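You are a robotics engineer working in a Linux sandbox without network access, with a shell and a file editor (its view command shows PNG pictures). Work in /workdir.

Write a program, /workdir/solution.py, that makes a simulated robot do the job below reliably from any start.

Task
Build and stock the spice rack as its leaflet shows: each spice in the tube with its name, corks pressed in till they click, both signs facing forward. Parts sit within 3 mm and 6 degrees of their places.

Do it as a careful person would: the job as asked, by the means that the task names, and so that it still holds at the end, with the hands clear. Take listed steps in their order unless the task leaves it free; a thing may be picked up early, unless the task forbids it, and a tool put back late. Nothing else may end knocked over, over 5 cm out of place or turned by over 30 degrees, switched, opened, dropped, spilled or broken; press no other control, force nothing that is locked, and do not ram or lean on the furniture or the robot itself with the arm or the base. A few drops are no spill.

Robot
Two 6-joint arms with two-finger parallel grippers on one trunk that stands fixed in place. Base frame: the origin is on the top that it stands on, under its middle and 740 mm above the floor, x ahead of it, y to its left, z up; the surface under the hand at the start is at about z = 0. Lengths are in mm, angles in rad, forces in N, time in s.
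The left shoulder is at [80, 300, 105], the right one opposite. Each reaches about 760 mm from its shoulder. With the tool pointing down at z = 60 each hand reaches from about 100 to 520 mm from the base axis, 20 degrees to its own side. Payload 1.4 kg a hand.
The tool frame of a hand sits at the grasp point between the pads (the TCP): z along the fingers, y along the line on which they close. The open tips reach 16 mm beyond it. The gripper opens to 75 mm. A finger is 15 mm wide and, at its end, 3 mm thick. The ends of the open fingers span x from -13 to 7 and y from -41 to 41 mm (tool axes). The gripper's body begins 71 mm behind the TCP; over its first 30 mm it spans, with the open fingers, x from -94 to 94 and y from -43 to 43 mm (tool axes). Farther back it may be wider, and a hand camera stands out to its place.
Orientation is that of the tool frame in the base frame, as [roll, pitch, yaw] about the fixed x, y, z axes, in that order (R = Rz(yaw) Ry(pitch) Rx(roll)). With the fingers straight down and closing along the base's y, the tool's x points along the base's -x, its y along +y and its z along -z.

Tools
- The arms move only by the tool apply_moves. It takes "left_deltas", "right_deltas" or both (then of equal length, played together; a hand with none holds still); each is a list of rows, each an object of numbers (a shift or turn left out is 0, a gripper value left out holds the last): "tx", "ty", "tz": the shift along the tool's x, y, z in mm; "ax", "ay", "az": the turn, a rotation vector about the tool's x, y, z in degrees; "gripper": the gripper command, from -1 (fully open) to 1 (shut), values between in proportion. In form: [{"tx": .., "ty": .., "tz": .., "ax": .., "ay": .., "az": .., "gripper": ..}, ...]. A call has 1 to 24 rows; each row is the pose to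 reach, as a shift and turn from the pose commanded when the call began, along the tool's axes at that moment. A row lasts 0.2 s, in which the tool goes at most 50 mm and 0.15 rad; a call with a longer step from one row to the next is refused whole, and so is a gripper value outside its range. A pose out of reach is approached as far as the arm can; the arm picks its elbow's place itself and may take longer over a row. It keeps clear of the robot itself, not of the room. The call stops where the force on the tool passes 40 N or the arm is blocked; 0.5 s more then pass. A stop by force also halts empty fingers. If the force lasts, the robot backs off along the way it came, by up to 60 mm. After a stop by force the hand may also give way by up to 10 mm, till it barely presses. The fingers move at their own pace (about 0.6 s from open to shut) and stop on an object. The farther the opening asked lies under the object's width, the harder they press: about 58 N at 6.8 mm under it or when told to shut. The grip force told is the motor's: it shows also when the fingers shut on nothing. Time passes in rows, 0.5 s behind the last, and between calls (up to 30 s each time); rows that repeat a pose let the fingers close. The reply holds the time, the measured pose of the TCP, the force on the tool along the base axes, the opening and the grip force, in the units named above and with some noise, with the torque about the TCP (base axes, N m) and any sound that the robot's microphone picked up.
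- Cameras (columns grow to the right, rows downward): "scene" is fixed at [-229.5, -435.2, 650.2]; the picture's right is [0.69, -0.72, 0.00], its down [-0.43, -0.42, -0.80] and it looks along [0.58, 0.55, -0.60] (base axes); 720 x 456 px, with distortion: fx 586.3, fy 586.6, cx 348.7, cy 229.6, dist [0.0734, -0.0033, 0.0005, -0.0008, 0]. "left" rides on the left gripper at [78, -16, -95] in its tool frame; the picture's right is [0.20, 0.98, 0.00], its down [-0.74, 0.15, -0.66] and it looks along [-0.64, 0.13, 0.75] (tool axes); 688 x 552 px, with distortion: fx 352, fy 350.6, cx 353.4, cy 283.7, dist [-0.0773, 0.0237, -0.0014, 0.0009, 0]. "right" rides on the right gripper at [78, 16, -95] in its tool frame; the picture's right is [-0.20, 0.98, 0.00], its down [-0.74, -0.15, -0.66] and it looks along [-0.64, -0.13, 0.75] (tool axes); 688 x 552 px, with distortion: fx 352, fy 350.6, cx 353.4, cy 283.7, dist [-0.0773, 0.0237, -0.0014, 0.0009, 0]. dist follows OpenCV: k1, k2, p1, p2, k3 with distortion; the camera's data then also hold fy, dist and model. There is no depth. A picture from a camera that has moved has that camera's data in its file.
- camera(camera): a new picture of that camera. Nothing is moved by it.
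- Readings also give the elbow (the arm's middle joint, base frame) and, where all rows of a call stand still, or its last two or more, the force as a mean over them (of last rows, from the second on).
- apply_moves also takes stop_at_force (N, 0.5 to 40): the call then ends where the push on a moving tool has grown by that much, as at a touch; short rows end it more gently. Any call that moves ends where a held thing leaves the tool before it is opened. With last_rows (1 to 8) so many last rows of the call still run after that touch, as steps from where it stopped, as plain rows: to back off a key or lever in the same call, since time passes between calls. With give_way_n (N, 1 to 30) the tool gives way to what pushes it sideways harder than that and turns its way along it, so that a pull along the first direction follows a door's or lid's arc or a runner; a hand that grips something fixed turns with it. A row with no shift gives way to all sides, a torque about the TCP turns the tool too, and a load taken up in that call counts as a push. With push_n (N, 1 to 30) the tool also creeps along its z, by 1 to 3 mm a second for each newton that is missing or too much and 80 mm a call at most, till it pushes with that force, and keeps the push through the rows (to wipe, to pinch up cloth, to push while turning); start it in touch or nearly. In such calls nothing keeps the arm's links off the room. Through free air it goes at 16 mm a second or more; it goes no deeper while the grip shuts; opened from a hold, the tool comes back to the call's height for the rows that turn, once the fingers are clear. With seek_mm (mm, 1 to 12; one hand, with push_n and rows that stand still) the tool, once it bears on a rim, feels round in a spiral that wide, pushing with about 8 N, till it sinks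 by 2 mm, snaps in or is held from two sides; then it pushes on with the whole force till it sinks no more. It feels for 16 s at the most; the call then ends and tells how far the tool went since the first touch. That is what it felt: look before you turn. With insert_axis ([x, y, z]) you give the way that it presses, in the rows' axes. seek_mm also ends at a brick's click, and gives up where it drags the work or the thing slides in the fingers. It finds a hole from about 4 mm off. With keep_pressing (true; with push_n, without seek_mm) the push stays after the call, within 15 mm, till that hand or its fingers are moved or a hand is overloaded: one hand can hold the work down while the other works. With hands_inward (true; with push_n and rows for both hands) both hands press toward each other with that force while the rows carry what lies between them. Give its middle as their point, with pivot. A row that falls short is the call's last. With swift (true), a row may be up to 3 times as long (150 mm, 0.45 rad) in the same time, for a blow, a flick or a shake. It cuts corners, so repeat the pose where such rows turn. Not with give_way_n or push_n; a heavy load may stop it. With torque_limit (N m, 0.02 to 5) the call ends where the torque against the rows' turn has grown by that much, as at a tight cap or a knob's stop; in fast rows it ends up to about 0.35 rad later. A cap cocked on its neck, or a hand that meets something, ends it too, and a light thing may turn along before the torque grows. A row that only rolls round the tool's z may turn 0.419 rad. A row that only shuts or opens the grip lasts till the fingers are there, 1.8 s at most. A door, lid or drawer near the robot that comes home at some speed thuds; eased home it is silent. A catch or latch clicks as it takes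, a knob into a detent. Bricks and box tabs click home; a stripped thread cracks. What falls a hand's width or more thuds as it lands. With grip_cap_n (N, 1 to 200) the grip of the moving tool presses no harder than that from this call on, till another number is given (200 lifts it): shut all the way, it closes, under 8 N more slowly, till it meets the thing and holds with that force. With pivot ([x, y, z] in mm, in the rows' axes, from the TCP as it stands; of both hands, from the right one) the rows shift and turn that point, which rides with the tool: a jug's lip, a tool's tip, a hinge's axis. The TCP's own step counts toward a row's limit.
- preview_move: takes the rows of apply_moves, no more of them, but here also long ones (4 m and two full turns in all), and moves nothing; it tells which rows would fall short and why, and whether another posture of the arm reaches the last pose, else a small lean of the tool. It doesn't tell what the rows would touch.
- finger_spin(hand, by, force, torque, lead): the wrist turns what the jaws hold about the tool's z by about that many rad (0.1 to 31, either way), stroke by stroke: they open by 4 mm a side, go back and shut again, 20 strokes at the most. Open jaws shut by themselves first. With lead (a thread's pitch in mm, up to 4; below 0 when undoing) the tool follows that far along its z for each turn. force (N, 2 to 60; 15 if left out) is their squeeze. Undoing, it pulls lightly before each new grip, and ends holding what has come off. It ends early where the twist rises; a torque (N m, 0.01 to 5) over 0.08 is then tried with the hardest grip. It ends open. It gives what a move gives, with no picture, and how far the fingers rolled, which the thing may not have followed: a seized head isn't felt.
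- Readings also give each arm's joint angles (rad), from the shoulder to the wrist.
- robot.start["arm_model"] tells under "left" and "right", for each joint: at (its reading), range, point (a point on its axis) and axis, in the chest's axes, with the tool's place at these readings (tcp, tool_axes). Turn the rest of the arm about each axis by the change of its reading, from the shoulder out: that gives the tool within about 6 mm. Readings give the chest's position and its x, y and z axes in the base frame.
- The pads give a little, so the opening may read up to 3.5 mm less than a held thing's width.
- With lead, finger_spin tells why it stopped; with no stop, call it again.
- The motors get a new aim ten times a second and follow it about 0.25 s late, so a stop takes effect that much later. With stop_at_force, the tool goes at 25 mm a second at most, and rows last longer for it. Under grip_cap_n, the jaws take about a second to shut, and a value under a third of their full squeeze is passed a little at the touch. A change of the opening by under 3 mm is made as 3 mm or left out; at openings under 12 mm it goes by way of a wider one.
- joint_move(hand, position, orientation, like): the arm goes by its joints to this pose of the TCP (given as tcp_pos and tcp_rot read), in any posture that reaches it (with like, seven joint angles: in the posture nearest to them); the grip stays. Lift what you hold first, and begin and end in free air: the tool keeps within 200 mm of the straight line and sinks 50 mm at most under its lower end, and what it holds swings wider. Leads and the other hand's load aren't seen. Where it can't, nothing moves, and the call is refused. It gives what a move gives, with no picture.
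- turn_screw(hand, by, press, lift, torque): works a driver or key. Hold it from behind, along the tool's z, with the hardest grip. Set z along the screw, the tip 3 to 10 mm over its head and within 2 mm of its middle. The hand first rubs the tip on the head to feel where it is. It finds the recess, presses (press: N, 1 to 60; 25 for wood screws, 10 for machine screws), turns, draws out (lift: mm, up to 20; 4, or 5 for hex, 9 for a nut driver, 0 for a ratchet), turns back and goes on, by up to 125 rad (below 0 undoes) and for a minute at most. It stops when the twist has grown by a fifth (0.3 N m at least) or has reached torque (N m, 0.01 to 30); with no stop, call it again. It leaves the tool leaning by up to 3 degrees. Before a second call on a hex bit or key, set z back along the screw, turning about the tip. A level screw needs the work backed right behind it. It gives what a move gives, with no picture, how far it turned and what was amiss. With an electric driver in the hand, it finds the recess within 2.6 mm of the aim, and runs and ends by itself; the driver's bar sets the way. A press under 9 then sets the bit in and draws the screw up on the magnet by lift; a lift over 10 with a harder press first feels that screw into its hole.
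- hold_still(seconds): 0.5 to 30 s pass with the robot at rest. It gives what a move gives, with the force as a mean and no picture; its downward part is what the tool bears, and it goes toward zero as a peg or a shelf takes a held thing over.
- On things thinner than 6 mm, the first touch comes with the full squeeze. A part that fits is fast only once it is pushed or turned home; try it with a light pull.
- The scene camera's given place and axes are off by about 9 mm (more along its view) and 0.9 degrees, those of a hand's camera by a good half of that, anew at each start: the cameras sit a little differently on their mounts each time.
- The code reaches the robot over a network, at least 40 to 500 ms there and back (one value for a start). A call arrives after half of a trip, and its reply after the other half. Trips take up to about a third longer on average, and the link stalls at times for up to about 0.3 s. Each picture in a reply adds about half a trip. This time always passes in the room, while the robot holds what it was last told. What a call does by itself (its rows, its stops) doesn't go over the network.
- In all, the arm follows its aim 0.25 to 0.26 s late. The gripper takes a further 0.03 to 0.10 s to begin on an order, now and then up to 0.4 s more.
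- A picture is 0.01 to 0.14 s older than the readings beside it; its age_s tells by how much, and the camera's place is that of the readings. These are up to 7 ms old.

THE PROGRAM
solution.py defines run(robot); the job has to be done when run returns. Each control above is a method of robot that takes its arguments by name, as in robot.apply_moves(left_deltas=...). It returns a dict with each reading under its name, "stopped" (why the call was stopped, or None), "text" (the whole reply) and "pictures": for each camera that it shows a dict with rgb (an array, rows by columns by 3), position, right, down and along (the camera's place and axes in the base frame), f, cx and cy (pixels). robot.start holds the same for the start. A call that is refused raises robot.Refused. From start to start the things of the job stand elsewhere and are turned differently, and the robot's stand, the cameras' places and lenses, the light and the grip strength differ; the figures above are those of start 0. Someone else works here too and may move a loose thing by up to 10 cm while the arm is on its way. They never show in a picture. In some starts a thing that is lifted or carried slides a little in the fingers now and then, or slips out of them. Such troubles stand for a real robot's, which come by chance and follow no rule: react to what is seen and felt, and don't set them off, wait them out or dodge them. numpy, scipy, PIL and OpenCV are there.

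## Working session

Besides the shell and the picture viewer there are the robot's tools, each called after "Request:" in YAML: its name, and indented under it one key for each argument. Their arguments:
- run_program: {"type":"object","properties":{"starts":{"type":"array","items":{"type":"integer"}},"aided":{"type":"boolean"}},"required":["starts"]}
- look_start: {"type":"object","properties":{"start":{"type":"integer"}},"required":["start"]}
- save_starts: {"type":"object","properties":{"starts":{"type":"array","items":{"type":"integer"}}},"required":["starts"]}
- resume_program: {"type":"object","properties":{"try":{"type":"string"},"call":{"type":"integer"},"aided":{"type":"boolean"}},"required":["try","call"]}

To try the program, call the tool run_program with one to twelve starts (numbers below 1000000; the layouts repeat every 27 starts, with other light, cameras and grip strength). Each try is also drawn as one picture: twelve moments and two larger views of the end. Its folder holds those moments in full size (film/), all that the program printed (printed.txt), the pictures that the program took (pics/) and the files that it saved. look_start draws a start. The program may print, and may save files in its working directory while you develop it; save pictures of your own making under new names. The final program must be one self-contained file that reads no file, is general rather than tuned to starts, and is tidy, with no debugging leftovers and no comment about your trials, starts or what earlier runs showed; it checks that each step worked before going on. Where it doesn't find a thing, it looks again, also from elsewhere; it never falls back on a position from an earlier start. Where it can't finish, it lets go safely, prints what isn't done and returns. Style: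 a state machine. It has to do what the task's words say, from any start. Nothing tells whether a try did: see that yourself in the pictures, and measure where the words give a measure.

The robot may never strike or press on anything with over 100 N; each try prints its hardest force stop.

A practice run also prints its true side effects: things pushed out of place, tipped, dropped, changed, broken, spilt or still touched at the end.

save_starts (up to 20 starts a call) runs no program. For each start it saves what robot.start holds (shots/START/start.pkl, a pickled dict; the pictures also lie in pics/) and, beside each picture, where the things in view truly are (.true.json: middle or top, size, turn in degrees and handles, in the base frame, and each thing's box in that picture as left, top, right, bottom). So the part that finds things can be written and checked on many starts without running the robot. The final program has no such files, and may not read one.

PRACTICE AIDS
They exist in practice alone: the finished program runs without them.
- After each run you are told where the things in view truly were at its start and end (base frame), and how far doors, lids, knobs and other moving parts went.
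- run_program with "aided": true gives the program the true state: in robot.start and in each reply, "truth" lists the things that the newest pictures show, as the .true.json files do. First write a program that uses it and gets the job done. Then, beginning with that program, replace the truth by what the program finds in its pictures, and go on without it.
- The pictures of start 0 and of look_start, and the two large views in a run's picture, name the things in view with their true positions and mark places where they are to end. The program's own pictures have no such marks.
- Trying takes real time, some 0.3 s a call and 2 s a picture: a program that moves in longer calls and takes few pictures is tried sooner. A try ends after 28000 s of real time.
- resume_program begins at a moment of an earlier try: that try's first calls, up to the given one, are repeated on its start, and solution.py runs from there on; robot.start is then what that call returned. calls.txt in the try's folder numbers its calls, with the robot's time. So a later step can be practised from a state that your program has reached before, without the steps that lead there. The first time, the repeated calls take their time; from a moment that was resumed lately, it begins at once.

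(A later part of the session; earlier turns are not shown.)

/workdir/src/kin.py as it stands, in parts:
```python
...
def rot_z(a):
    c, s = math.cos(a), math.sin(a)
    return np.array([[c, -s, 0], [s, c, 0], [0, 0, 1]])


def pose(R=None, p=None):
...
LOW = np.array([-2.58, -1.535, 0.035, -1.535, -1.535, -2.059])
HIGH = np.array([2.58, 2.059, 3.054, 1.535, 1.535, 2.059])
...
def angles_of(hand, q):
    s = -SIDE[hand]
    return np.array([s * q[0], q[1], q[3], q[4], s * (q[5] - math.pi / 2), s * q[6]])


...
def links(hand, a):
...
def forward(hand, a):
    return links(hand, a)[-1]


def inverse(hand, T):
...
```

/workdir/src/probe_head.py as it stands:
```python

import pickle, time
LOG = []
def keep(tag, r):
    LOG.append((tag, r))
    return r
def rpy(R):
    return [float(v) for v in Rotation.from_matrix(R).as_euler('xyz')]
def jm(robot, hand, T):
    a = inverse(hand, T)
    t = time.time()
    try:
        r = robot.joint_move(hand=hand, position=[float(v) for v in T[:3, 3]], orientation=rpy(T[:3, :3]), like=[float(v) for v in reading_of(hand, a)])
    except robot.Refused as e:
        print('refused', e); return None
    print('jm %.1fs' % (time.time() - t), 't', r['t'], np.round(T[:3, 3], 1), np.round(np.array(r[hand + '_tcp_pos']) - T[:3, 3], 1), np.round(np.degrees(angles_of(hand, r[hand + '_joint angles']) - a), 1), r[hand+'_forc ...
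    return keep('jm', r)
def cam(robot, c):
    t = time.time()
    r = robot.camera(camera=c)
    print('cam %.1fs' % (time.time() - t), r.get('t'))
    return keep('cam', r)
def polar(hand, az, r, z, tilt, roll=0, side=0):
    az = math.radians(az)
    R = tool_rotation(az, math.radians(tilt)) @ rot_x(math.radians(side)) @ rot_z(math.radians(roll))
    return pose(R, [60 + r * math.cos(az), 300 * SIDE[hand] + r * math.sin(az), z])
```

```bash
cd /workdir; ls runs/004_start0 runs/004_start0/pics | head -30; head -30 runs/004_start0/printed.txt | cut -c1-600; head -5 runs/004_start0/calls.txt | cut -c1-300; cat > tools/mont.py <<'EOF'
import sys, glob
from PIL import Image, ImageDraw
def mont(files, out, cols=3, scale=1.0):
    ims=[f if not isinstance(f,str) else Image.open(f).convert('RGB') for f in files]
    w=int(max(i.width for i in ims)*scale);h=int(max(i.height for i in ims)*scale)
    W=Image.new('RGB',(cols*w,((len(ims)+cols-1)//cols)*h))
    for k,im in enumerate(ims):
        im=im.resize((int(im.width*scale),int(im.height*scale)),Image.LANCZOS)
        if isinstance(files[k],str): ImageDraw.Draw(im).text((3,3),files[k].split('/')[-1],fill=(255,0,255))
        W.paste(im,((k%cols)*w,(k//cols)*h))
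    W.save(out)
if __name__=='__main__':
    mont(sys.argv[4:],sys.argv[1],int(sys.argv[2]),float(sys.argv[3]))
EOF
python3 tools/mont.py view/a.png 3 0.9 $(ls runs/004_start0/pics/*left.png | sed -n '3,8p')
```

```text
runs/004_start0:
calls.txt
film
film.png
log.pkl
pics
printed.txt
solution.py

runs/004_start0/pics:
000_left.json
000_left.png
000_right.json
000_right.png
000_scene.json
000_scene.png
006_left.json
006_left.png
008_left.json
008_left.png
010_left.json
010_left.png
013_left.json
013_left.png
015_left.json
015_left.png
017_left.json
017_left.png
020_left.json
020_left.png
0.39965057373046875 t: 1.1
left_tcp_pos: [396.1, 296.7, 147.3]
left_tcp_rot: [-3.138, -0.023, 3.141]
left_force: [-4.2, -0.6, -1.9]
left_wrist_torque: [-0.03, -0.02, -0.01]
left_finger_gap: 75.1
left_gripper_force: 0.1
left_joint angles: [0.007, 0.461, 0.0, 1.171, 1.532, 1.567, 0.007]
left_elbow: [197.0, 298.9, 341.9]
left hand out of reach, approached as far as the arm can: row 2 (row 2: joint 4 at its end (1 is at the shoulder); short by 10.0 mm and 0.0 rad)
right_tcp_pos: [400.2, -296.5, 149.6]
right_tcp_rot: [3.136, 0.0, 3.14]
right_force: [-3.9, 0.7, -2.7]
right_wrist_torque: [-0.02, -0.12, 0.01]
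right_finger_gap: 75.1
right_gripper_force: 0.1
right_joint angles: [0.007, 0.457, 0.0, 1.162, 1.522, 1.566, 0.009]
right_elbow: [197.0, -299.3, 342.0]
right hand out of reach, approached as far as the arm can: row 2 (row 2: joint 4 at its end (1 is at the shoulder); short by 15.0 mm and 0.0 rad)
left joints allow a turn about the tool's z of: [2.094, -2.094]
right joints allow a turn about the tool's z of: [2.094, -2.094]
chest position: [0.0, -0.1, 105.0]
chest axes: [[1.0, 0.0, 0.0], [0.0, 1.0, 0.0], [0.0, 0.0, 1.0]] dict_keys(['stopped', 'text', 't', 'left_tcp_pos', 'left_tcp_rot', 'left_force', 'left_wrist_torque', 'left_finger_gap', 'left_gripper_force', 'left_joint angles', 'left_elbow', 'left hand out of reach, approached as far as the arm can', 'right_tcp_pos', 'right_tcp_rot', 'right_force', 'right_wrist_torque', 'right_finger_gap', 'right_gripper_force', 'right_joint angles', 'right_elbow', 'right hand out of reach, approached as far as the arm can', "left joints allow a turn about the tool's z of", "right joints allow a turn about the
jm 0.7s t 2.7 [ 267.8 -420.   260. ] [0.8 0.4 1.2] [ 0.2  0.2 -0.4  0.1  0.   0. ] [-0.6, 2.0, -4.1] None
jm 0.6s t 4.2 [300. 300. 230.] [-0.5 -0.7  2.3] [-0.1 -0.2 -0.3  0.2 -0.  -0.2] [1.9, -0.4, 4.7] None
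jm 0.6s t 5.9 [155.  464.5 210. ] [0.4 2.9 0.8] [-0.1  0.2 -0.2 -0.4 -0.7 -0.5] [2.7, 2.0, 4.2] None
cam 1.0s None
jm 0.6s t 7.8 [224.5 395.  210. ] [2.2 1.1 0.2] [ 0.1  0.2 -0.1 -0.4  0.2  0.3] [0.4, 2.0, -0.7] None
cam 0.7s None
jm 0.5s t 9.6 [250. 300. 210.] [1.6 0.2 0.3] [ 0.4  0.1 -0.1 -0.3  0.6  0.7] [1.2, 1.4, 1.4] None
1 1.1 s apply_moves
2 2.7 s joint_move
3 4.2 s joint_move
4 5.9 s joint_move
5 6.2 s camera
```

View /workdir/view/a.png

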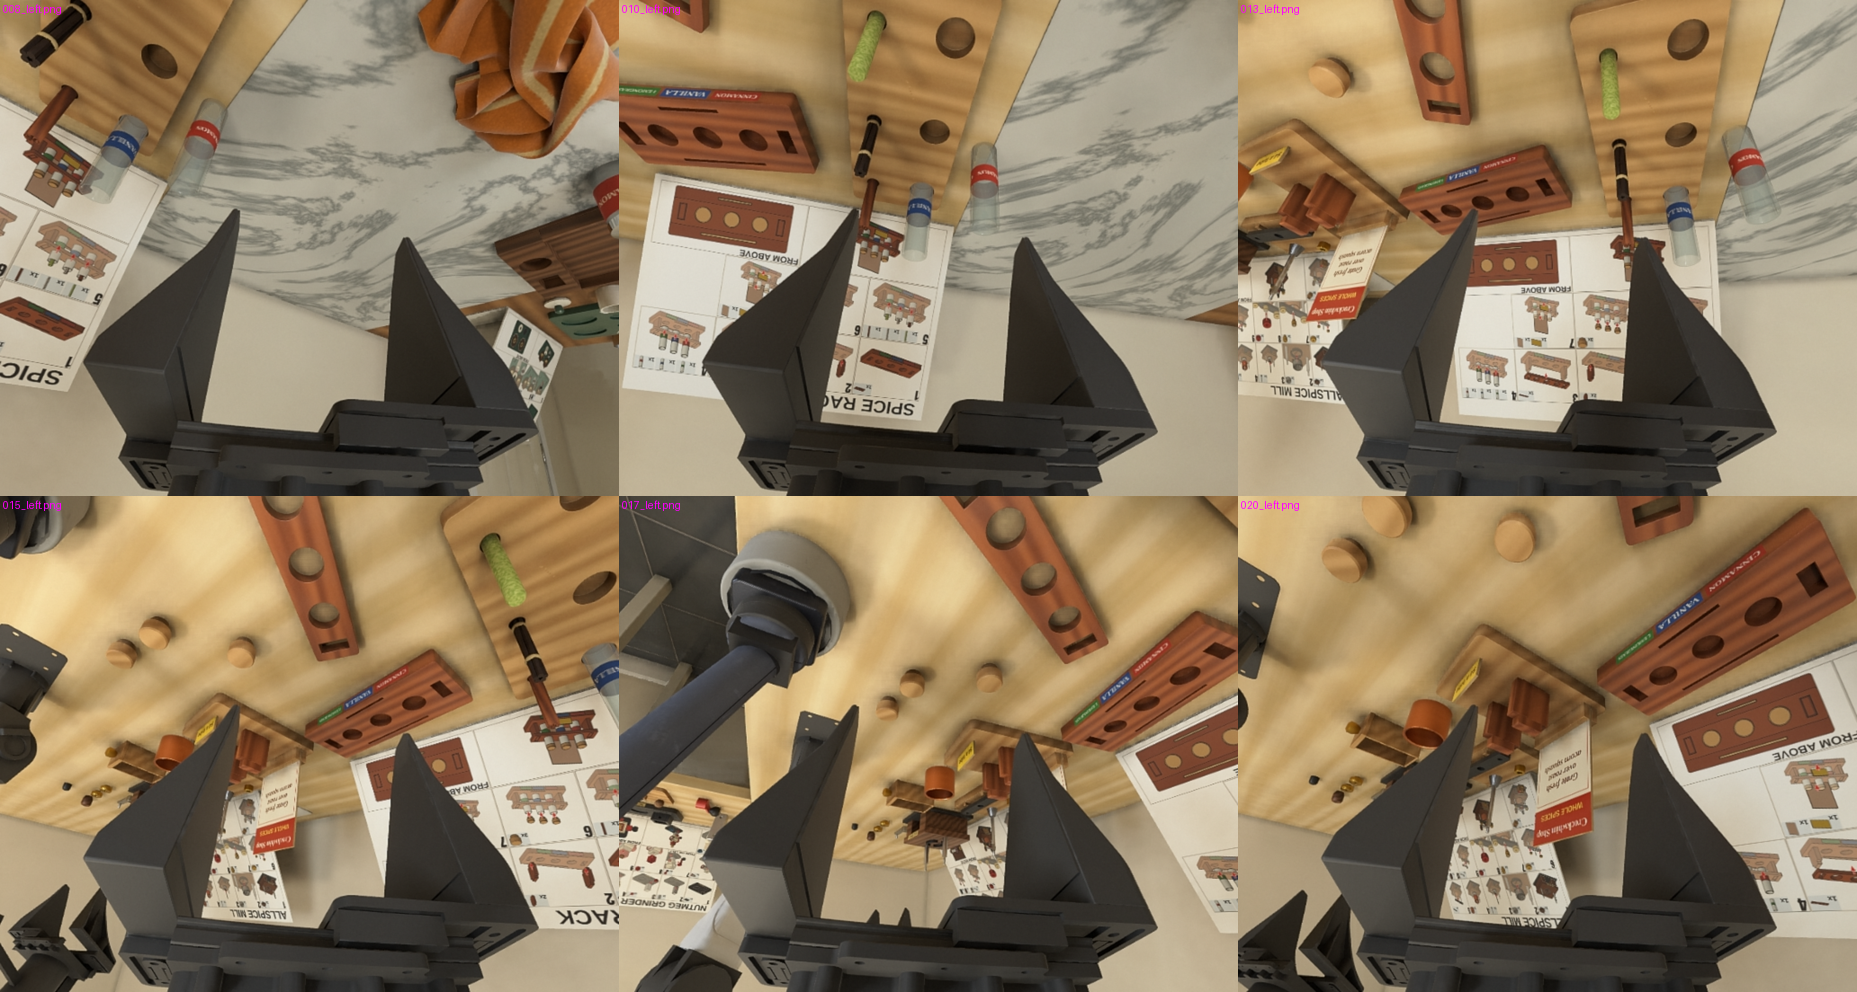

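```bash
cd /workdir; cat > tools/lg.py <<'EOF'
import pickle, numpy as np, sys, cv2
sys.path.insert(0,'/workdir/src'); sys.path.insert(0,'/workdir/tools')
from PIL import Image
from mont import mont
np.set_printoptions(precision=2,suppress=True,linewidth=160)
def load(run): return pickle.load(open(f'/workdir/runs/{run}/log.pkl','rb'))
def shots(run):
    out=[];last=None
    for tag,r in load(run):
        if 'left_tcp_pos' in r: last=r
        for c,p in r['pictures'].items(): out.append((c,p,last,r))
    return out
EOF
python3 - <<'EOF'
import sys; sys.path.insert(0,'tools')
from lg import *
L=load('004_start0'); print(L[1][1]['pictures'].keys(), L[5][1]['text'], L[5][1]['taken'])
S=shots('004_start0')
print([(i,s[0]) for i,s in enumerate(S)])
mont([Image.fromarray(S[i][1]['rgb'][::-1,::-1]) for i in [11,12,14,16,21,22]],'view/a.png',3,0.95)
EOF
```

```text
dict_keys([]) taken 
[(0, 'scene'), (1, 'right'), (2, 'left'), (3, 'left'), (4, 'left'), (5, 'left'), (6, 'left'), (7, 'left'), (8, 'left'), (9, 'left'), (10, 'left'), (11, 'left'), (12, 'left'), (13, 'left'), (14, 'left'), (15, 'left'), (16, 'left'), (17, 'scene'), (18, 'right'), (19, 'right'), (20, 'right'), (21, 'right'), (22, 'right')]
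```

View /workdir/view/a.png

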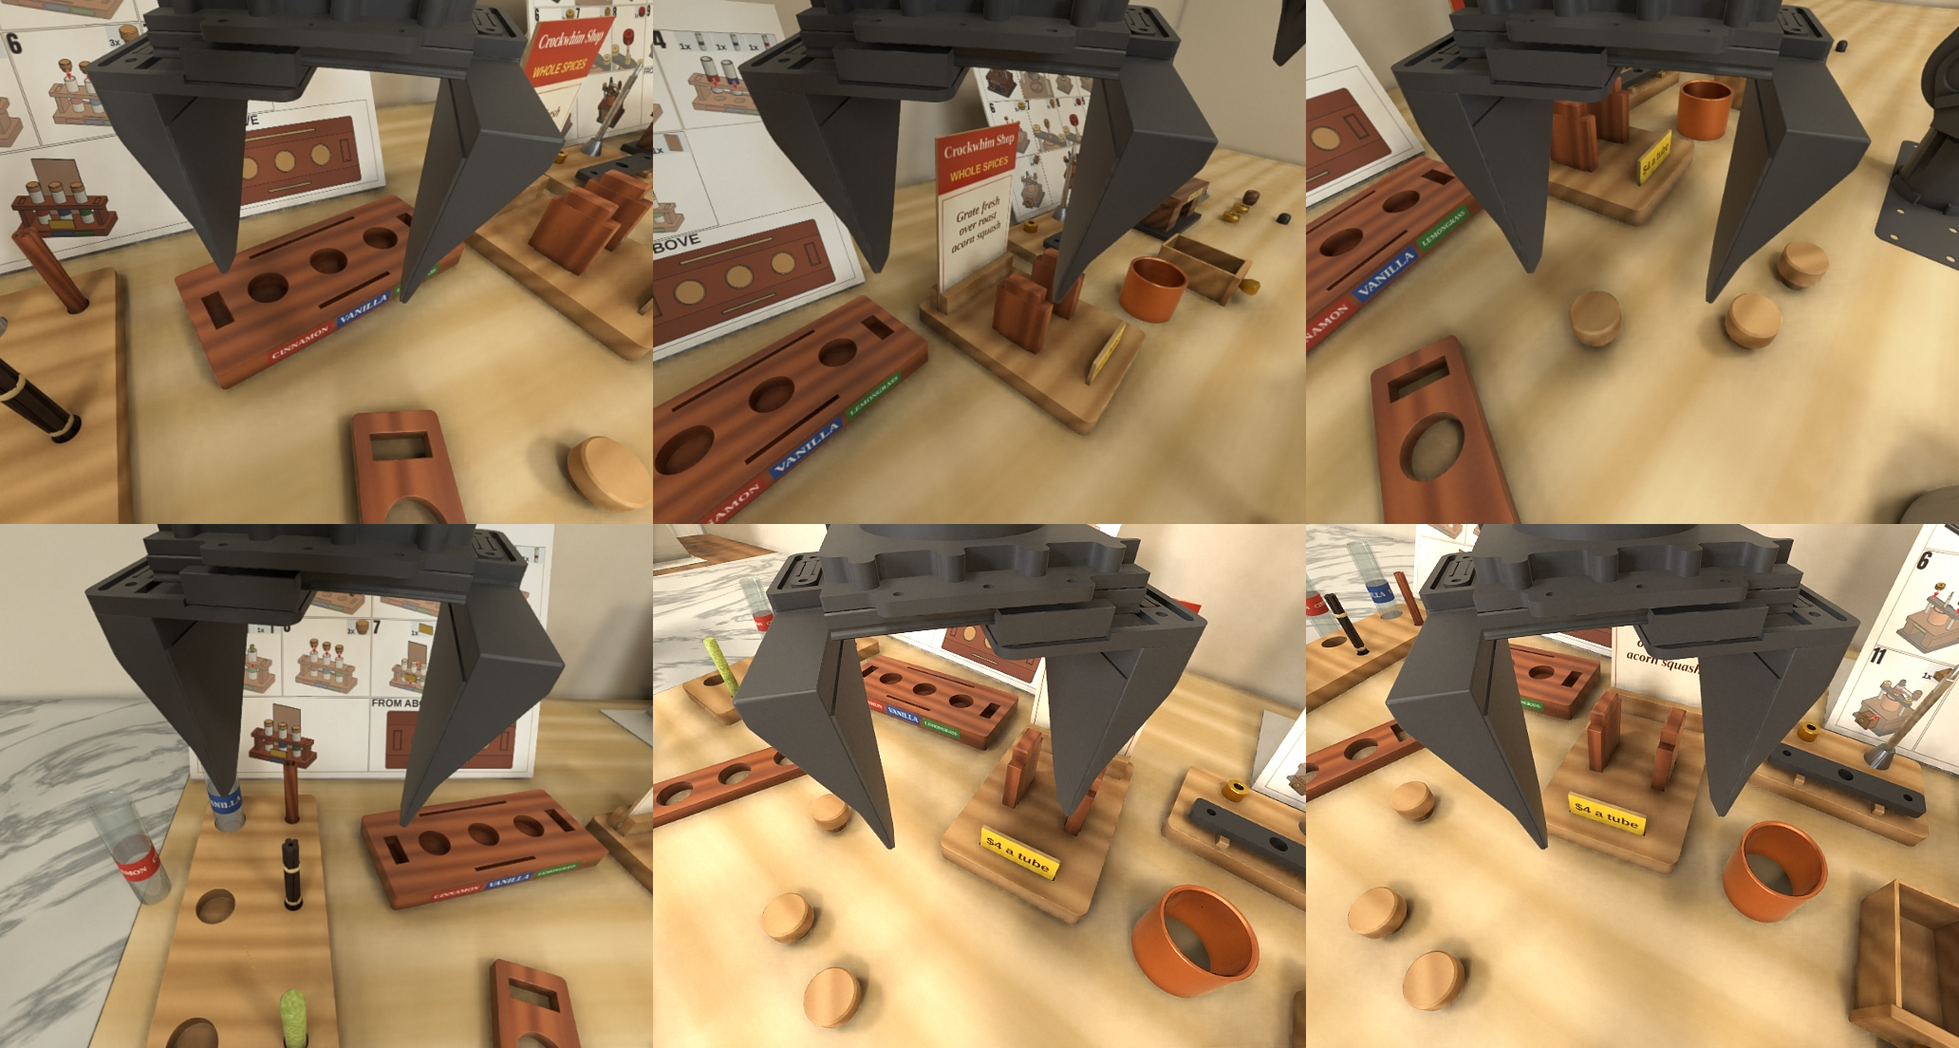

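```bash
cd /workdir; cat > src/p2.py <<'EOF'
def ok(hand,T,m=0.06):
    a=inverse(hand,T)
    return a is not None and (a>LOW+m).all() and (a<HIGH-m).all() and a[2]>0.6
def run(robot):
    keep('start', robot.start)
    rng=np.random.default_rng(1)
    r = robot.apply_moves(left_deltas=[{'tz': -15}, {'tz': -25}], right_deltas=[{'tz': -10}, {'tz': -20}])
    jm(robot, 'right', polar('right', -30, 240, 260, 35))
    jm(robot, 'left', polar('left', 0, 240, 230, 22))
    P=[]
    while len(P)<60:
        p=(rng.uniform(-58,15),rng.uniform(150,400),rng.uniform(150,250),rng.uniform(0,35),rng.uniform(-70,70),rng.uniform(-25,25))
        T=polar('left',*p)
        if not ok('left',T) or T[0,3]>370 or T[1,3]<-10: continue
        c=T[:3,3]+T[:3,:3]@[78,-16,-95]; d=T[:3,:3]@[-.64,.13,.75]
        if c[2]<180 or d[2]>-0.4: continue
        g=c-d*c[2]/d[2]
        if np.hypot(g[0]-480,g[1]-120)>220: continue
        P.append(p)
    for p in P:
        jm(robot,'left',polar('left',*p)); cam(robot,'left')
    jm(robot, 'left', polar('left', 20, 240, 230, 45))
    for g in [-0.6,-0.3,0,0.3,0.6,0.8,1,-1]:
        r=keep('grip',robot.apply_moves(left_deltas=[{'gripper':g}])); print(g,r['left_finger_gap'],r['left_gripper_force'],r['t']); cam(robot,'left')
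    jm(robot, 'right', polar('right', 65, 200, 230, 45))
    for roll in [0,45,90,-45,-90]:
        jm(robot, 'left', polar('left', -25, 250, 200, 30, roll)); cam(robot,'right'); cam(robot,'left')
    pickle.dump(LOG, open('log.pkl', 'wb'))
EOF
cat src/kin.py src/probe_head.py src/p2.py | sed 's/^    print(.jm.*$//; s/^    print(.cam.*$//' > solution.py
```

```text
(no output)
```

Request:
run_program:
  starts: [0,13,24]

```text
start 0: the program ran to its end; ended at 150 s after 156 calls; force stops 0; side effects: none; picture: runs/005_start0/film.png
truly, at the start (base frame, mm): rack base middle [405.0, 62.0, 11.0], turned -81.0 degrees; top rail middle [188.0, 114.0, 6.0], turned 159.0 degrees; rack upright middle [339.0, -115.0, 42.0], turned -82.0 degrees; rack upright middle [346.0, -171.0, 42.0], turned -82.0 degrees; red-labelled tube middle [369.0, 361.0, 53.0], turned 61.0 degrees; long cinnamon bark middle [436.0, 243.0, 45.0], turned -89.0 degrees; blue-labelled tube middle [435.0, 303.0, 58.0], turned -89.0 degrees; vanilla pod bundle middle [346.0, 242.0, 47.0], turned -89.0 degrees; green-labelled tube middle [124.0, 221.0, 53.0], turned -127.0 degrees; lemongrass stalk middle [256.0, 241.0, 47.0], turned -89.0 degrees; header sign middle [416.0, -133.0, 90.0], turned -82.0 degrees; price sign middle [276.0, -152.0, 23.0], turned -82.0 degrees; cork stopper middle [218.0, -3.0, 13.0], turned -83.0 degrees; cork stopper middle [133.0, -118.0, 13.0], turned -126.0 degrees; cork stopper middle [144.0, -56.0, 13.0], turned -90.0 degrees; iron bridge middle [410.0, -315.0, 27.0], turned -90.0 degrees
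truly, at the end (base frame, mm): rack base middle [405.0, 62.0, 11.0], turned -81.0 degrees; top rail middle [188.0, 114.0, 6.0], turned 159.0 degrees; rack upright middle [339.0, -115.0, 42.0], turned -82.0 degrees; rack upright middle [346.0, -171.0, 42.0], turned -82.0 degrees; red-labelled tube middle [369.0, 361.0, 53.0], turned 61.0 degrees; long cinnamon bark middle [436.0, 243.0, 45.0], turned -89.0 degrees; blue-labelled tube middle [435.0, 303.0, 58.0], turned -89.0 degrees; vanilla pod bundle middle [346.0, 242.0, 47.0], turned -89.0 degrees; green-labelled tube middle [124.0, 221.0, 53.0], turned -127.0 degrees; lemongrass stalk middle [256.0, 241.0, 47.0], turned -89.0 degrees; header sign middle [416.0, -133.0, 90.0], turned -82.0 degrees; price sign middle [276.0, -152.0, 23.0], turned -82.0 degrees; cork stopper middle [218.0, -3.0, 13.0], turned -83.0 degrees; cork stopper middle [133.0, -118.0, 13.0], turned -126.0 degrees; cork stopper middle [144.0, -56.0, 13.0], turned -90.0 degrees; filling stand middle [345.0, 273.0, 9.0], turned -89.0 degrees
-0.6 59.9 0.1 122.2
-0.3 49.0 0.0 123.9
0 38.0 0.0 125.6
0.3 25.9 0.1 127.3
0.6 14.9 0.1 129.1
0.8 7.9 0.0 130.8
1 0.0 44.8 132.6
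-1 74.5 0.1 134.9

start 13: the program ran to its end; ended at 105 s after 156 calls; force stops 0; side effects: none; picture: runs/005_start13/film.png
truly, at the start (base frame, mm): rack base middle [353.0, 95.0, 11.0], turned -93.0 degrees; top rail middle [254.0, 84.0, 6.0], turned -93.0 degrees; rack upright middle [338.0, -113.0, 42.0], turned -86.0 degrees; rack upright middle [342.0, -169.0, 42.0], turned -86.0 degrees; red-labelled tube middle [144.0, 130.0, 53.0], turned 102.0 degrees; long cinnamon bark middle [430.0, 265.0, 45.0], turned -92.0 degrees; blue-labelled tube middle [439.0, 84.0, 53.0], turned -100.0 degrees; vanilla pod bundle middle [340.0, 268.0, 47.0], turned -92.0 degrees; green-labelled tube middle [149.0, 216.0, 53.0], turned -38.0 degrees; lemongrass stalk middle [250.0, 272.0, 47.0], turned -92.0 degrees; header sign middle [413.0, -136.0, 90.0], turned -86.0 degrees; price sign middle [273.0, -146.0, 23.0], turned -86.0 degrees; cork stopper middle [149.0, -151.0, 13.0], turned 142.0 degrees; cork stopper middle [168.0, -53.0, 13.0], turned 17.0 degrees; cork stopper middle [175.0, 39.0, 13.0], turned 43.0 degrees; iron bridge middle [410.0, -315.0, 27.0], turned -90.0 degrees
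truly, at the end (base frame, mm): rack base middle [353.0, 95.0, 11.0], turned -93.0 degrees; top rail middle [254.0, 84.0, 6.0], turned -93.0 degrees; rack upright middle [338.0, -113.0, 42.0], turned -86.0 degrees; rack upright middle [342.0, -169.0, 42.0], turned -86.0 degrees; red-labelled tube middle [144.0, 130.0, 53.0], turned 102.0 degrees; long cinnamon bark middle [430.0, 265.0, 45.0], turned -92.0 degrees; blue-labelled tube middle [439.0, 84.0, 53.0], turned -100.0 degrees; vanilla pod bundle middle [340.0, 268.0, 47.0], turned -92.0 degrees; green-labelled tube middle [149.0, 216.0, 53.0], turned -38.0 degrees; lemongrass stalk middle [250.0, 272.0, 47.0], turned -92.0 degrees; header sign middle [413.0, -136.0, 90.0], turned -86.0 degrees; price sign middle [273.0, -146.0, 23.0], turned -86.0 degrees; cork stopper middle [168.0, -53.0, 13.0], turned 17.0 degrees; cork stopper middle [175.0, 39.0, 13.0], turned 43.0 degrees; filling stand middle [342.0, 299.0, 9.0], turned -92.0 degrees; copper hopper middle [292.0, -275.0, 23.0], turned -90.0 degrees
-0.6 60.0 0.1 86.7
-0.3 48.9 0.1 87.9
0 38.1 0.1 89.4
0.3 26.1 0.0 90.6
0.6 15.0 0.1 91.7
0.8 8.1 0.1 92.9
1 0.0 38.5 94.0
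-1 75.0 0.1 95.4

start 24: the program ran to its end; ended at 120 s after 156 calls; force stops 0; side effects: none; picture: runs/005_start24/film.png
truly, at the start (base frame, mm): rack base middle [383.0, 80.0, 11.0], turned -77.0 degrees; top rail middle [245.0, 67.0, 6.0], turned -85.0 degrees; rack upright middle [377.0, -107.0, 42.0], turned -90.0 degrees; rack upright middle [377.0, -163.0, 42.0], turned -90.0 degrees; red-labelled tube middle [112.0, 176.0, 53.0], turned -81.0 degrees; long cinnamon bark middle [434.0, 238.0, 45.0], turned -90.0 degrees; blue-labelled tube middle [254.0, 356.0, 53.0], turned 113.0 degrees; vanilla pod bundle middle [344.0, 238.0, 47.0], turned -90.0 degrees; green-labelled tube middle [240.0, -80.0, 53.0], turned -156.0 degrees; lemongrass stalk middle [254.0, 237.0, 47.0], turned -90.0 degrees; header sign middle [451.0, -135.0, 90.0], turned -90.0 degrees; price sign middle [310.0, -135.0, 23.0], turned -90.0 degrees; cork stopper middle [158.0, 61.0, 13.0], turned 128.0 degrees; cork stopper middle [171.0, -135.0, 13.0], turned 18.0 degrees; cork stopper middle [239.0, -142.0, 13.0], turned -157.0 degrees; iron bridge middle [410.0, -315.0, 27.0], turned -90.0 degrees
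truly, at the end (base frame, mm): rack base middle [383.0, 80.0, 11.0], turned -77.0 degrees; top rail middle [245.0, 67.0, 6.0], turned -85.0 degrees; rack upright middle [377.0, -107.0, 42.0], turned -90.0 degrees; rack upright middle [377.0, -163.0, 42.0], turned -90.0 degrees; red-labelled tube middle [112.0, 176.0, 53.0], turned -81.0 degrees; long cinnamon bark middle [434.0, 238.0, 45.0], turned -90.0 degrees; blue-labelled tube middle [254.0, 356.0, 53.0], turned 113.0 degrees; vanilla pod bundle middle [344.0, 238.0, 47.0], turned -90.0 degrees; green-labelled tube middle [240.0, -80.0, 53.0], turned -156.0 degrees; lemongrass stalk middle [254.0, 237.0, 47.0], turned -90.0 degrees; header sign middle [451.0, -135.0, 90.0], turned -90.0 degrees; price sign middle [310.0, -135.0, 23.0], turned -90.0 degrees; cork stopper middle [158.0, 61.0, 13.0], turned 128.0 degrees; filling stand middle [344.0, 269.0, 9.0], turned -90.0 degrees; copper hopper middle [292.0, -275.0, 23.0], turned -90.0 degrees; card stand middle [382.0, -135.0, 20.0], turned -90.0 degrees
-0.6 59.9 0.0 99.3
-0.3 49.0 0.0 100.6
0 38.1 0.0 102.0
0.3 26.0 0.1 103.3
0.6 15.1 0.0 104.7
0.8 8.1 0.1 106.1
1 0.0 39.0 107.5
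-1 74.5 0.0 109.0
```

```bash
ls /workdir/runs; df -h /workdir | tail -1
```

```text
003_start19
004_start0
005_start0
005_start13
005_start24
/dev/vda        252G  2.0G   80G   3% /
```

```bash
cd /workdir; cat > tools/sfm.py <<'EOF'
from lg import *
from kin import *
import scipy.sparse as sp
from scipy.optimize import least_squares
def Kof(p): return np.array([[p['f'],0,p['cx']],[0,p['fy'],p['cy']],[0,0,1]])
def camT(p):
    R=np.c_[p['right'],p['down'],p['along']];u,_,v=np.linalg.svd(R);return pose(u@v,p['position'])
def tracks(S,hand):
    G=[cv2.cvtColor(s[1]['rgb'],cv2.COLOR_RGB2GRAY) for s in S]
    mx=np.percentile(np.array(G),85,axis=0)
    mask=cv2.erode((mx>125).astype(np.uint8),np.ones((15,15),np.uint8))
    sift=cv2.SIFT_create(1500,contrastThreshold=0.025,enable_precise_upscale=True)
    F=[]
    for s,g in zip(S,G):
        k,d=sift.detectAndCompute(g,mask);uv=np.array([x.pt for x in k])
        n=cv2.undistortPoints(uv[:,None],Kof(s[1]),s[1]['dist'])[:,0]
        F.append((n,d))
    par={}
    def find(x):
        while par.setdefault(x,x)!=x: x=par[x]
        return x
    bf=cv2.BFMatcher()
    for i in range(len(S)):
        Ti=camT(S[i][1])
        near=sorted(range(len(S)),key=lambda j:np.linalg.norm(camT(S[j][1])[:3,3]-Ti[:3,3])+300*np.linalg.norm(camT(S[j][1])[:3,2]-Ti[:3,2]))[1:12]
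        for j in near:
            m=[a for a,b in bf.knnMatch(F[i][1],F[j][1],k=2) if a.distance<0.7*b.distance]
            if len(m)<25: continue
            a=np.array([x.queryIdx for x in m]);b=np.array([x.trainIdx for x in m])
            E,inl=cv2.findEssentialMat(F[i][0][a],F[j][0][b],np.eye(3),cv2.RANSAC,0.999,0.8/352)
            if inl is None or inl.sum()<20: continue
            for x,y in zip(a[inl[:,0]>0],b[inl[:,0]>0]):
                rx,ry=find((i,x)),find((j,y))
                if rx!=ry: par[rx]=ry
    gr={}
    for x in list(par): gr.setdefault(find(x),[]).append(x)
    T=[g for g in gr.values() if len(g)>=4 and len(set(i for i,_ in g))==len(g)]
    ci=np.array([i for g in T for i,_ in g]);pi=np.array([k for k,g in enumerate(T) for _ in g]);uv=np.array([F[i][0][x] for g in T for i,x in g])
    return ci,pi,uv
def triang(Ts,ci,pi,uv):
    d=np.einsum('nij,nj->ni',Ts[ci,:3,:3],np.c_[uv,np.ones(len(uv))]);d/=np.linalg.norm(d,axis=1)[:,None]
    M=np.eye(3)-d[:,:,None]*d[:,None,:];A=np.zeros((pi.max()+1,3,3));b=np.zeros((pi.max()+1,3))
    np.add.at(A,pi,M);np.add.at(b,pi,np.einsum('nij,nj->ni',M,Ts[ci,:3,3]))
    return np.linalg.solve(A+1e-9*np.eye(3),b[...,None])[...,0]
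def resid(Ts,X,ci,pi,uv):
    c=np.einsum('nji,nj->ni',Ts[ci,:3,:3],X[pi]-Ts[ci,:3,3]);return (c[:,:2]/c[:,2:]-uv)*352,c
def skew(v):
    S=np.zeros(v.shape[:-1]+(3,3));S[...,0,1]=-v[...,2];S[...,0,2]=v[...,1];S[...,1,0]=v[...,2];S[...,1,2]=-v[...,0];S[...,2,0]=-v[...,1];S[...,2,1]=v[...,0];return S
def ba(Ts,ci,pi,uv,T0,iters=25):
    Ts=Ts.copy();X=triang(Ts,ci,pi,uv);n=len(Ts);m=len(X)
    for it in range(iters):
        r,c=resid(Ts,X,ci,pi,uv);s=max(0.5,20*0.7**it);w=1/(1+(r**2).sum(1)/s**2)*(c[:,2]>20)
        Jp=np.zeros((len(r),2,3));Jp[:,0,0]=Jp[:,1,1]=352/c[:,2];Jp[:,:,2]=-352*c[:,:2]/c[:,2:]**2
        JX=Jp@Ts[ci,:3,:3].transpose(0,2,1);JC=np.concatenate([-Jp,Jp@skew(c)],2)
        V=np.zeros((m,3,3));gx=np.zeros((m,3));U=np.zeros((n,6,6));gc=np.zeros((n,6));W=np.zeros((n,m,6,3))
        wX=JX*w[:,None,None];wC=JC*w[:,None,None]
        np.add.at(V,pi,wX.transpose(0,2,1)@JX);np.add.at(gx,pi,np.einsum('nij,ni->nj',wX,r));np.add.at(U,ci,wC.transpose(0,2,1)@JC);np.add.at(gc,ci,np.einsum('nij,ni->nj',wC,r));W[ci,pi]=wC.transpose(0,2,1)@JX
        Vi=np.linalg.inv(V+1e-5*np.eye(3));Wm=W.transpose(0,2,1,3).reshape(6*n,m,3);Y=np.einsum('amk,mkl->aml',Wm,Vi).reshape(6*n,-1);Wm=Wm.reshape(6*n,-1)
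        H=-Y@Wm.T;g=gc.ravel()-Y@gx.ravel();P=np.array([1/30**2]*3+[1/0.2**2]*3)
        for i in range(n):
            H[6*i:6*i+6,6*i:6*i+6]+=U[i]+np.diag(P);D=np.linalg.inv(T0[i])@Ts[i];g[6*i:6*i+6]+=P*np.r_[D[:3,3],Rotation.from_matrix(D[:3,:3]).as_rotvec()]
        dc=-np.linalg.solve(H,g);X-=np.einsum('mkl,ml->mk',Vi,gx+(Wm.T@dc).reshape(m,3))
        for i in range(n): Ts[i]=Ts[i]@pose(Rotation.from_rotvec(dc[6*i+3:6*i+6]).as_matrix(),dc[6*i:6*i+3])
    r,c=resid(Ts,X,ci,pi,uv);return Ts,X,r
if __name__=='__main__':
  for run in sys.argv[1:]:
    S=[s for s in shots(run) if s[0]=='left'][1:61]
    ci,pi,uv=tracks(S,'left');T0=np.array([camT(s[1]) for s in S])
    Ts,X,r=ba(T0,ci,pi,uv,T0);e=np.linalg.norm(r,axis=1)
    print(run,len(X),len(uv),np.median(e),(e<1).mean(),np.bincount(ci[e<1],minlength=60).min())
    A=np.array([angles_of('left',s[2]['left_joint angles']) for s in S])
    pickle.dump((Ts,X,T0,A,ci,pi,uv,e,[s[2] for s in S]),open(f'runs/{run}/sfm.pkl','wb'))
EOF
cd tools; time python3 - <<'EOF'
import os,subprocess
os.chdir('/workdir'); print(subprocess.run('python3 tools/sfm.py 005_start0 005_start13 005_start24',shell=True,capture_output=True,text=True))
EOF
```

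```text
CompletedProcess(args='python3 tools/sfm.py 005_start0 005_start13 005_start24', returncode=0, stdout='005_start0 2361 17164 0.22123716881223243 0.902178979258914 86\n005_start13 1989 14842 0.31498969896804785 0.8244171944481876 63\n005_start24 2003 15148 0.24631689034316423 0.8805122788486929 69\n', stderr='')
real	1m3.758s
user	1m29.751s
sys	0m0.863s
```

```bash
cd /workdir; cat > tools/fitk.py <<'EOF'
from sfm import *
AX=[2,1,1,1,0,2]
def grav(hand,a):
    L=links(hand,a)
    ms=[(1,1.47,[0,0,132]),(2,0.98,[-55,0,121]),(3,0.47,[0,0,55]),(4,0.40,[20,0,5]),(5,0.75,[5,0,85])]
    tau=np.zeros(6)
    for j in range(6):
        for k,m,c in ms:
            if k>=j:
                p=L[k][:3,:3]@c+L[k][:3,3];tau[j]+=np.cross(p-L[j][:3,3],[0,0,-9.81e-3*m])@L[j][:3,AX[j]]
    return tau
def v2T(v): return pose(Rotation.from_rotvec(v[3:]).as_matrix(),v[:3])
def T2v(T): return np.r_[T[:3,3],Rotation.from_matrix(T[:3,:3]).as_rotvec()]
if __name__=='__main__':
  for run in sys.argv[1:]:
    Ts,X,T0,A,ci,pi,uv,e,RR=pickle.load(open(f'runs/{run}/sfm.pkl','rb'))
    M=[np.linalg.inv(forward('left',a))@t for a,t in zip(A,T0)];Mv=np.array([T2v(np.linalg.inv(M[0])@m) for m in M]);M=M[0]@v2T(Mv.mean(0))
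    tau=np.array([grav('left',a) for a in A]);dA=np.sign(np.diff(A,axis=0,prepend=A[:1]))
    print(run,'mount',M[:3,3],Mv.std(0),'tau',tau.mean(0),tau.std(0))
    for name,feat in [('none',[]),('off',[np.ones_like(A)]),('off+grav',[np.ones_like(A),tau]),('off+grav+dir',[np.ones_like(A),tau,dA]),('off+grav+sgn+dir',[np.ones_like(A),tau,np.tanh(tau/0.03),dA]),('off+grav+sgn+dir+lin',[np.ones_like(A),tau,np.tanh(tau/0.03),dA,A-A.mean(0)])]:
        def f(x):
            G=v2T(x[:6]);s=1+x[6];Mm=M@v2T(x[7:13]);d=sum([ft*x[13+6*k:19+6*k] for k,ft in enumerate(feat)],np.zeros_like(A))
            out=[]
            for a,t in zip(A+d,Ts):
                t=t.copy();t[:3,3]*=s;v=T2v(np.linalg.inv(forward('left',a)@Mm)@G@t);out.append(v*[1,1,1,200,200,200])
            return np.r_[np.ravel(out),x[13:]*2]
        r=least_squares(f,np.zeros(13+6*len(feat)),loss='soft_l1',x_scale='jac');res=r.fun[:360].reshape(-1,6)
        print(' ',name,'rms mm',res[:,:3].std(0),'deg',np.degrees(res[:,3:].std(0)/200),'mount',r.x[7:10],np.degrees(r.x[10:13]))
        if len(feat)>=2: print(np.degrees(r.x[13:]).reshape(-1,6))
EOF
python3 tools/fitk.py 005_start0 005_start13 005_start24
```

```text
005_start0 mount [ 77.73 -16.08 -95.59] [0.36 0.37 0.35 0.   0.   0.  ] tau [ 0.    3.96  5.36  0.31 -0.03  0.  ] [0.   1.97 0.2  0.2  0.17 0.01]
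  none rms mm [0.87 1.05 0.62] deg [0.17 0.18 0.19] mount [-3.03  0.05 -8.41] [-0.18  0.32 -0.45]
  off rms mm [0.32 0.38 0.4 ] deg [0.14 0.14 0.12] mount [ -2.92  -1.7  -10.01] [ 0.01  0.27 -0.37]
  off+grav rms mm [0.31 0.35 0.38] deg [0.12 0.13 0.11] mount [-2.93 -2.35 -9.73] [ 0.09  0.28 -0.37]
[[ 0.    0.66  0.21 -1.2  -0.34  0.01]
 [-0.    0.03 -0.02  0.22  0.86  1.7 ]]
  off+grav+dir rms mm [0.31 0.32 0.34] deg [0.1  0.12 0.1 ] mount [-2.95 -2.37 -9.7 ] [ 0.11  0.29 -0.37]
[[-0.    0.74  0.17 -1.13 -0.32  0.01]
 [-0.    0.03 -0.03  0.18  0.64  0.46]
 [-0.08  0.    0.03 -0.01 -0.07 -0.02]]
  off+grav+sgn+dir rms mm [0.3  0.32 0.34] deg [0.1  0.12 0.09] mount [-2.94 -2.36 -9.67] [ 0.1   0.29 -0.37]
[[-0.    0.37  0.05 -1.15 -0.31  0.01]
 [ 0.    0.03 -0.02  0.13  0.38  1.65]
 [ 0.    0.37  0.05  0.04  0.06 -0.03]
 [-0.08  0.    0.03 -0.01 -0.05 -0.02]]
  off+grav+sgn+dir+lin rms mm [0.3  0.31 0.34] deg [0.1  0.11 0.09] mount [-2.89 -2.58 -9.74] [ 0.1   0.28 -0.35]
[[ 0.    0.53 -0.05 -1.07 -0.31 -0.01]
 [-0.   -0.03 -0.01  0.07  0.17  2.17]
 [ 0.    0.53 -0.05  0.04  0.06 -0.09]
 [-0.08 -0.    0.02  0.   -0.05 -0.01]
 [-0.03  0.54  0.21 -0.06 -0.15 -0.04]]
005_start13 mount [ 77.82 -16.   -95.77] [0.39 0.35 0.31 0.   0.   0.  ] tau [ 0.    3.96  5.36  0.31 -0.03  0.  ] [0.   1.97 0.2  0.2  0.17 0.01]
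  none rms mm [1.68 2.35 1.45] deg [0.74 0.59 0.72] mount [ 0.41 -5.6  -1.25] [-0.12 -0.72 -0.36]
  off rms mm [0.32 0.4  0.34] deg [0.11 0.14 0.14] mount [ 1.16 -3.08  1.38] [-0.89 -0.53  0.01]
  off+grav rms mm [0.32 0.39 0.32] deg [0.08 0.12 0.11] mount [ 1.18 -3.93  1.84] [-0.81 -0.53  0.01]
[[ 0.    0.14 -0.65  2.24  2.56  0.  ]
 [-0.    0.04  0.11  0.19  0.82  3.62]]
  off+grav+dir rms mm [0.28 0.35 0.28] deg [0.07 0.11 0.09] mount [ 1.16 -3.83  1.8 ] [-0.8  -0.52  0.02]
[[ 0.    0.19 -0.53  2.28  2.59  0.  ]
 [-0.    0.04  0.07  0.15  0.66  1.46]
 [-0.09 -0.01  0.   -0.02 -0.05 -0.05]]
  off+grav+sgn+dir rms mm [0.28 0.34 0.27] deg [0.07 0.1  0.08] mount [ 1.18 -3.82  1.8 ] [-0.8  -0.51  0.02]
[[-0.    0.09 -0.28  2.22  2.6  -0.  ]
 [-0.    0.04  0.08  0.04  0.58 -3.79]
 [-0.    0.09 -0.28  0.08  0.01  0.18]
 [-0.09 -0.01  0.   -0.02 -0.05 -0.05]]
  off+grav+sgn+dir+lin rms mm [0.28 0.34 0.27] deg [0.07 0.1  0.08] mount [ 1.21 -3.88  1.65] [-0.76 -0.51  0.03]
[[ 0.    0.18 -0.41  2.13  2.62 -0.  ]
 [-0.   -0.01  0.14  0.12  1.54 -3.78]
 [-0.    0.18 -0.41  0.07  0.01  0.08]
 [-0.09 -0.01  0.   -0.02 -0.05 -0.03]
 [ 0.04  0.41  0.02  0.15  0.56 -0.08]]
005_start24 mount [ 77.48 -16.26 -95.67] [0.51 0.41 0.32 0.   0.   0.  ] tau [ 0.    3.95  5.36  0.31 -0.03  0.  ] [0.   1.97 0.2  0.2  0.17 0.01]
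  none rms mm [1.44 1.87 1.18] deg [0.47 0.45 0.55] mount [  4.85   1.23 -10.28] [ 0.33 -1.27  0.8 ]
  off rms mm [0.36 0.44 0.37] deg [0.13 0.1  0.14] mount [ 4.91  3.52 -7.93] [-0.2  -1.15  0.89]
  off+grav rms mm [0.35 0.42 0.37] deg [0.1  0.08 0.1 ] mount [ 4.92  2.68 -7.54] [-0.12 -1.15  0.89]
[[-0.    0.02 -1.16  2.43  1.57  0.  ]
 [ 0.    0.03  0.1   0.27  0.8   3.75]]
  off+grav+dir rms mm [0.32 0.37 0.35] deg [0.08 0.07 0.09] mount [ 4.9   2.56 -7.49] [-0.11 -1.14  0.88]
[[-0.    0.11 -1.22  2.49  1.59  0.  ]
 [-0.    0.04  0.09  0.23  0.61  2.84]
 [-0.08  0.01  0.04 -0.01 -0.07 -0.02]]
  off+grav+sgn+dir rms mm [0.32 0.37 0.35] deg [0.07 0.07 0.08] mount [ 4.91  2.57 -7.46] [-0.12 -1.14  0.88]
[[ 0.    0.05 -0.63  2.47  1.6   0.  ]
 [-0.    0.04  0.1   0.19  0.36 -1.33]
 [-0.    0.05 -0.63  0.04  0.06  0.15]
 [-0.08  0.01  0.03 -0.01 -0.05 -0.01]]
  off+grav+sgn+dir+lin rms mm [0.31 0.37 0.35] deg [0.07 0.07 0.08] mount [ 4.95  2.32 -7.76] [-0.07 -1.13  0.88]
[[-0.   -0.1  -0.36  2.17  1.64  0.  ]
 [-0.    0.12  0.03  0.34  1.92 -1.41]
 [-0.   -0.1  -0.36  0.03  0.05  0.09]
 [-0.09  0.01  0.03 -0.01 -0.05 -0.01]
 [ 0.04 -0.56  0.22  0.28  0.92 -0.04]]
```

```bash
cd /workdir; cat > tools/align.py <<'EOF'
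from fitk import *
def aligned(run):
    Ts,X,T0,A,ci,pi,uv,e,RR=pickle.load(open(f'runs/{run}/sfm.pkl','rb'))
    M=[np.linalg.inv(forward('left',a))@t for a,t in zip(A,T0)];M=M[0]@v2T(np.array([T2v(np.linalg.inv(M[0])@m) for m in M]).mean(0))
    tau=np.array([grav('left',a) for a in A]);comp=np.radians([0,.035,.06,.2,.7,0])
    def f(x):
        G=v2T(x[:6]);s=1+x[6];Mm=M@v2T(x[7:13]);out=[]
        for a,t in zip(A+x[13:19]+tau*comp,Ts):
            t=t.copy();t[:3,3]*=s;out.append(T2v(np.linalg.inv(forward('left',a)@Mm)@G@t)*[1,1,1,200,200,200])
        return np.r_[np.ravel(out),x[13:]*2]
    x=least_squares(f,np.zeros(19),loss='soft_l1',x_scale='jac').x
    G=v2T(x[:6]);Ts=Ts.copy();Ts[:,:3,3]*=1+x[6];Ts=G@Ts;X=(X*(1+x[6]))@G[:3,:3].T+G[:3,3]
    return Ts,X,M@v2T(x[7:13]),x[13:],(ci,pi,e)
def proj(p,T,P):
    c=(P-T[:3,3])@T[:3,:3];n=c[...,:2]/np.maximum(c[...,2:],1);r2=(n**2).sum(-1);k=p['dist'];x,y=n[...,0],n[...,1];g=1+k[0]*r2+k[1]*r2**2
    return np.stack([p['f']*(x*g+2*k[2]*x*y+k[3]*(r2+2*x*x))+p['cx'],p['fy']*(y*g+k[2]*(r2+2*y*y)+2*k[3]*x*y)+p['cy']],-1)
def gmask(S):
    G=[cv2.cvtColor(s[1]['rgb'],cv2.COLOR_RGB2GRAY) for s in S]
    return cv2.erode((np.percentile(np.array(G),85,axis=0)>125).astype(np.uint8),np.ones((9,9),np.uint8))
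def ortho(S,Ts,F,ext,res,mask,maxd=330,facing=0.3):
    xs=np.arange(ext[0],ext[1],res);ys=np.arange(ext[3],ext[2],-res);P=np.stack([*np.meshgrid(xs,ys),np.zeros((len(ys),len(xs)))],-1)@F[:3,:3].T+F[:3,3]
    acc=[]
    for s,T in zip(S,Ts):
        v=T[:3,3]-F[:3,3]
        if np.linalg.norm(v)>maxd or v@F[:3,2]<facing*np.linalg.norm(v): continue
        uv=proj(s[1],T,P).astype(np.float32);im=cv2.remap(s[1]['rgb'],uv[...,0],uv[...,1],cv2.INTER_CUBIC).astype(np.float32)
        im[cv2.remap(mask,uv[...,0],uv[...,1],cv2.INTER_NEAREST)==0]=np.nan;acc.append(im)
    print(len(acc),'views');return np.nan_to_num(np.nanmean(np.array(acc),0)).astype(np.uint8)
def grid(im,ext,res,step=10):
    im=im.copy()
    for x in np.arange(np.ceil(ext[0]/step)*step,ext[1],step):
        u=int(round((x-ext[0])/res));cv2.line(im,(u,0),(u,8),(0,0,255),1);cv2.putText(im,'%d'%x,(u-8,20),0,0.35,(0,0,255))
    for y in np.arange(np.ceil(ext[2]/step)*step,ext[3],step):
        v=int(round((ext[3]-y)/res));cv2.line(im,(0,v),(8,v),(0,0,255),1);cv2.putText(im,'%d'%y,(10,v+3),0,0.35,(0,0,255))
    return im
EOF
python3 - <<'EOF'
import sys,warnings; warnings.simplefilter('ignore'); sys.path.insert(0,'tools')
from align import *
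for run in ['005_start0','005_start13','005_start24']:
    Ts,X,M,off,(ci,pi,e)=aligned(run)
    good=np.bincount(pi,e<0.7)>=6;P=X[good]
    t=P[(abs(P[:,2])<12)&(P[:,1]>330)]
    n=np.linalg.lstsq(np.c_[t[:,:2],np.ones(len(t))],t[:,2],rcond=None)[0];print(run,np.degrees(off),'table',len(t),np.median(t[:,2]),n*[57,57,1])
    l=P[(P[:,2]>30)&(P[:,0]>480)&(P[:,0]<700)&(P[:,1]>-80)&(P[:,1]<330)]
    for k in range(5):
        n=np.linalg.lstsq(np.c_[l[:,1:],np.ones(len(l))],l[:,0],rcond=None)[0];d=np.c_[l[:,1:],np.ones(len(l))]@n-l[:,0];l=l[abs(d)<max(2,2*d.std())]
    print(' leaflet',n,l.min(0),l.max(0))
    pickle.dump((Ts,X,M,off),open(f'runs/{run}/al.pkl','wb'))
run='005_start24';Ts,X,M,off=pickle.load(open(f'runs/{run}/al.pkl','rb'))
S=[s for s in shots(run) if s[0]=='left'][1:61];mask=gmask(S)
ext=(-125,125,-62,62);a=grid(ortho(S,Ts,pose(rot_z(np.radians(-77)),[383,80,22]),ext,0.2,mask),ext,0.2)
ext=(-125,125,-40,40);b=grid(ortho(S,Ts,pose(rot_z(np.radians(-85)),[245,67,12]),ext,0.2,mask),ext,0.2)
Image.fromarray(np.vstack([a,b])).save('view/a.png')
EOF
```

```text
005_start0 [-0.    0.59 -0.13 -1.26 -0.36  0.  ] table 134 -5.766553612168234 [-1.27 -0.04  3.05]
 leaflet [  0.02   0.61 514.44] [535.95 -31.98  31.13] [667.7  322.44 246.09]
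005_start13 [-0.    0.11 -0.33  2.18  2.57  0.01] table 93 -2.3694930000917775 [-0.86 -0.37  7.17]
 leaflet [  0.05   0.6  487.33] [516.38 -75.11  32.4 ] [646.41 293.06 254.7 ]
005_start24 [ 0.   -0.03 -0.87  2.39  1.59  0.  ] table 111 1.7290732010649847 [-0.26 -0.52  7.98]
 leaflet [ -0.1    0.59 515.64] [506.87  -5.87  31.61] [652.81 328.74 258.83]
15 views
33 views
```

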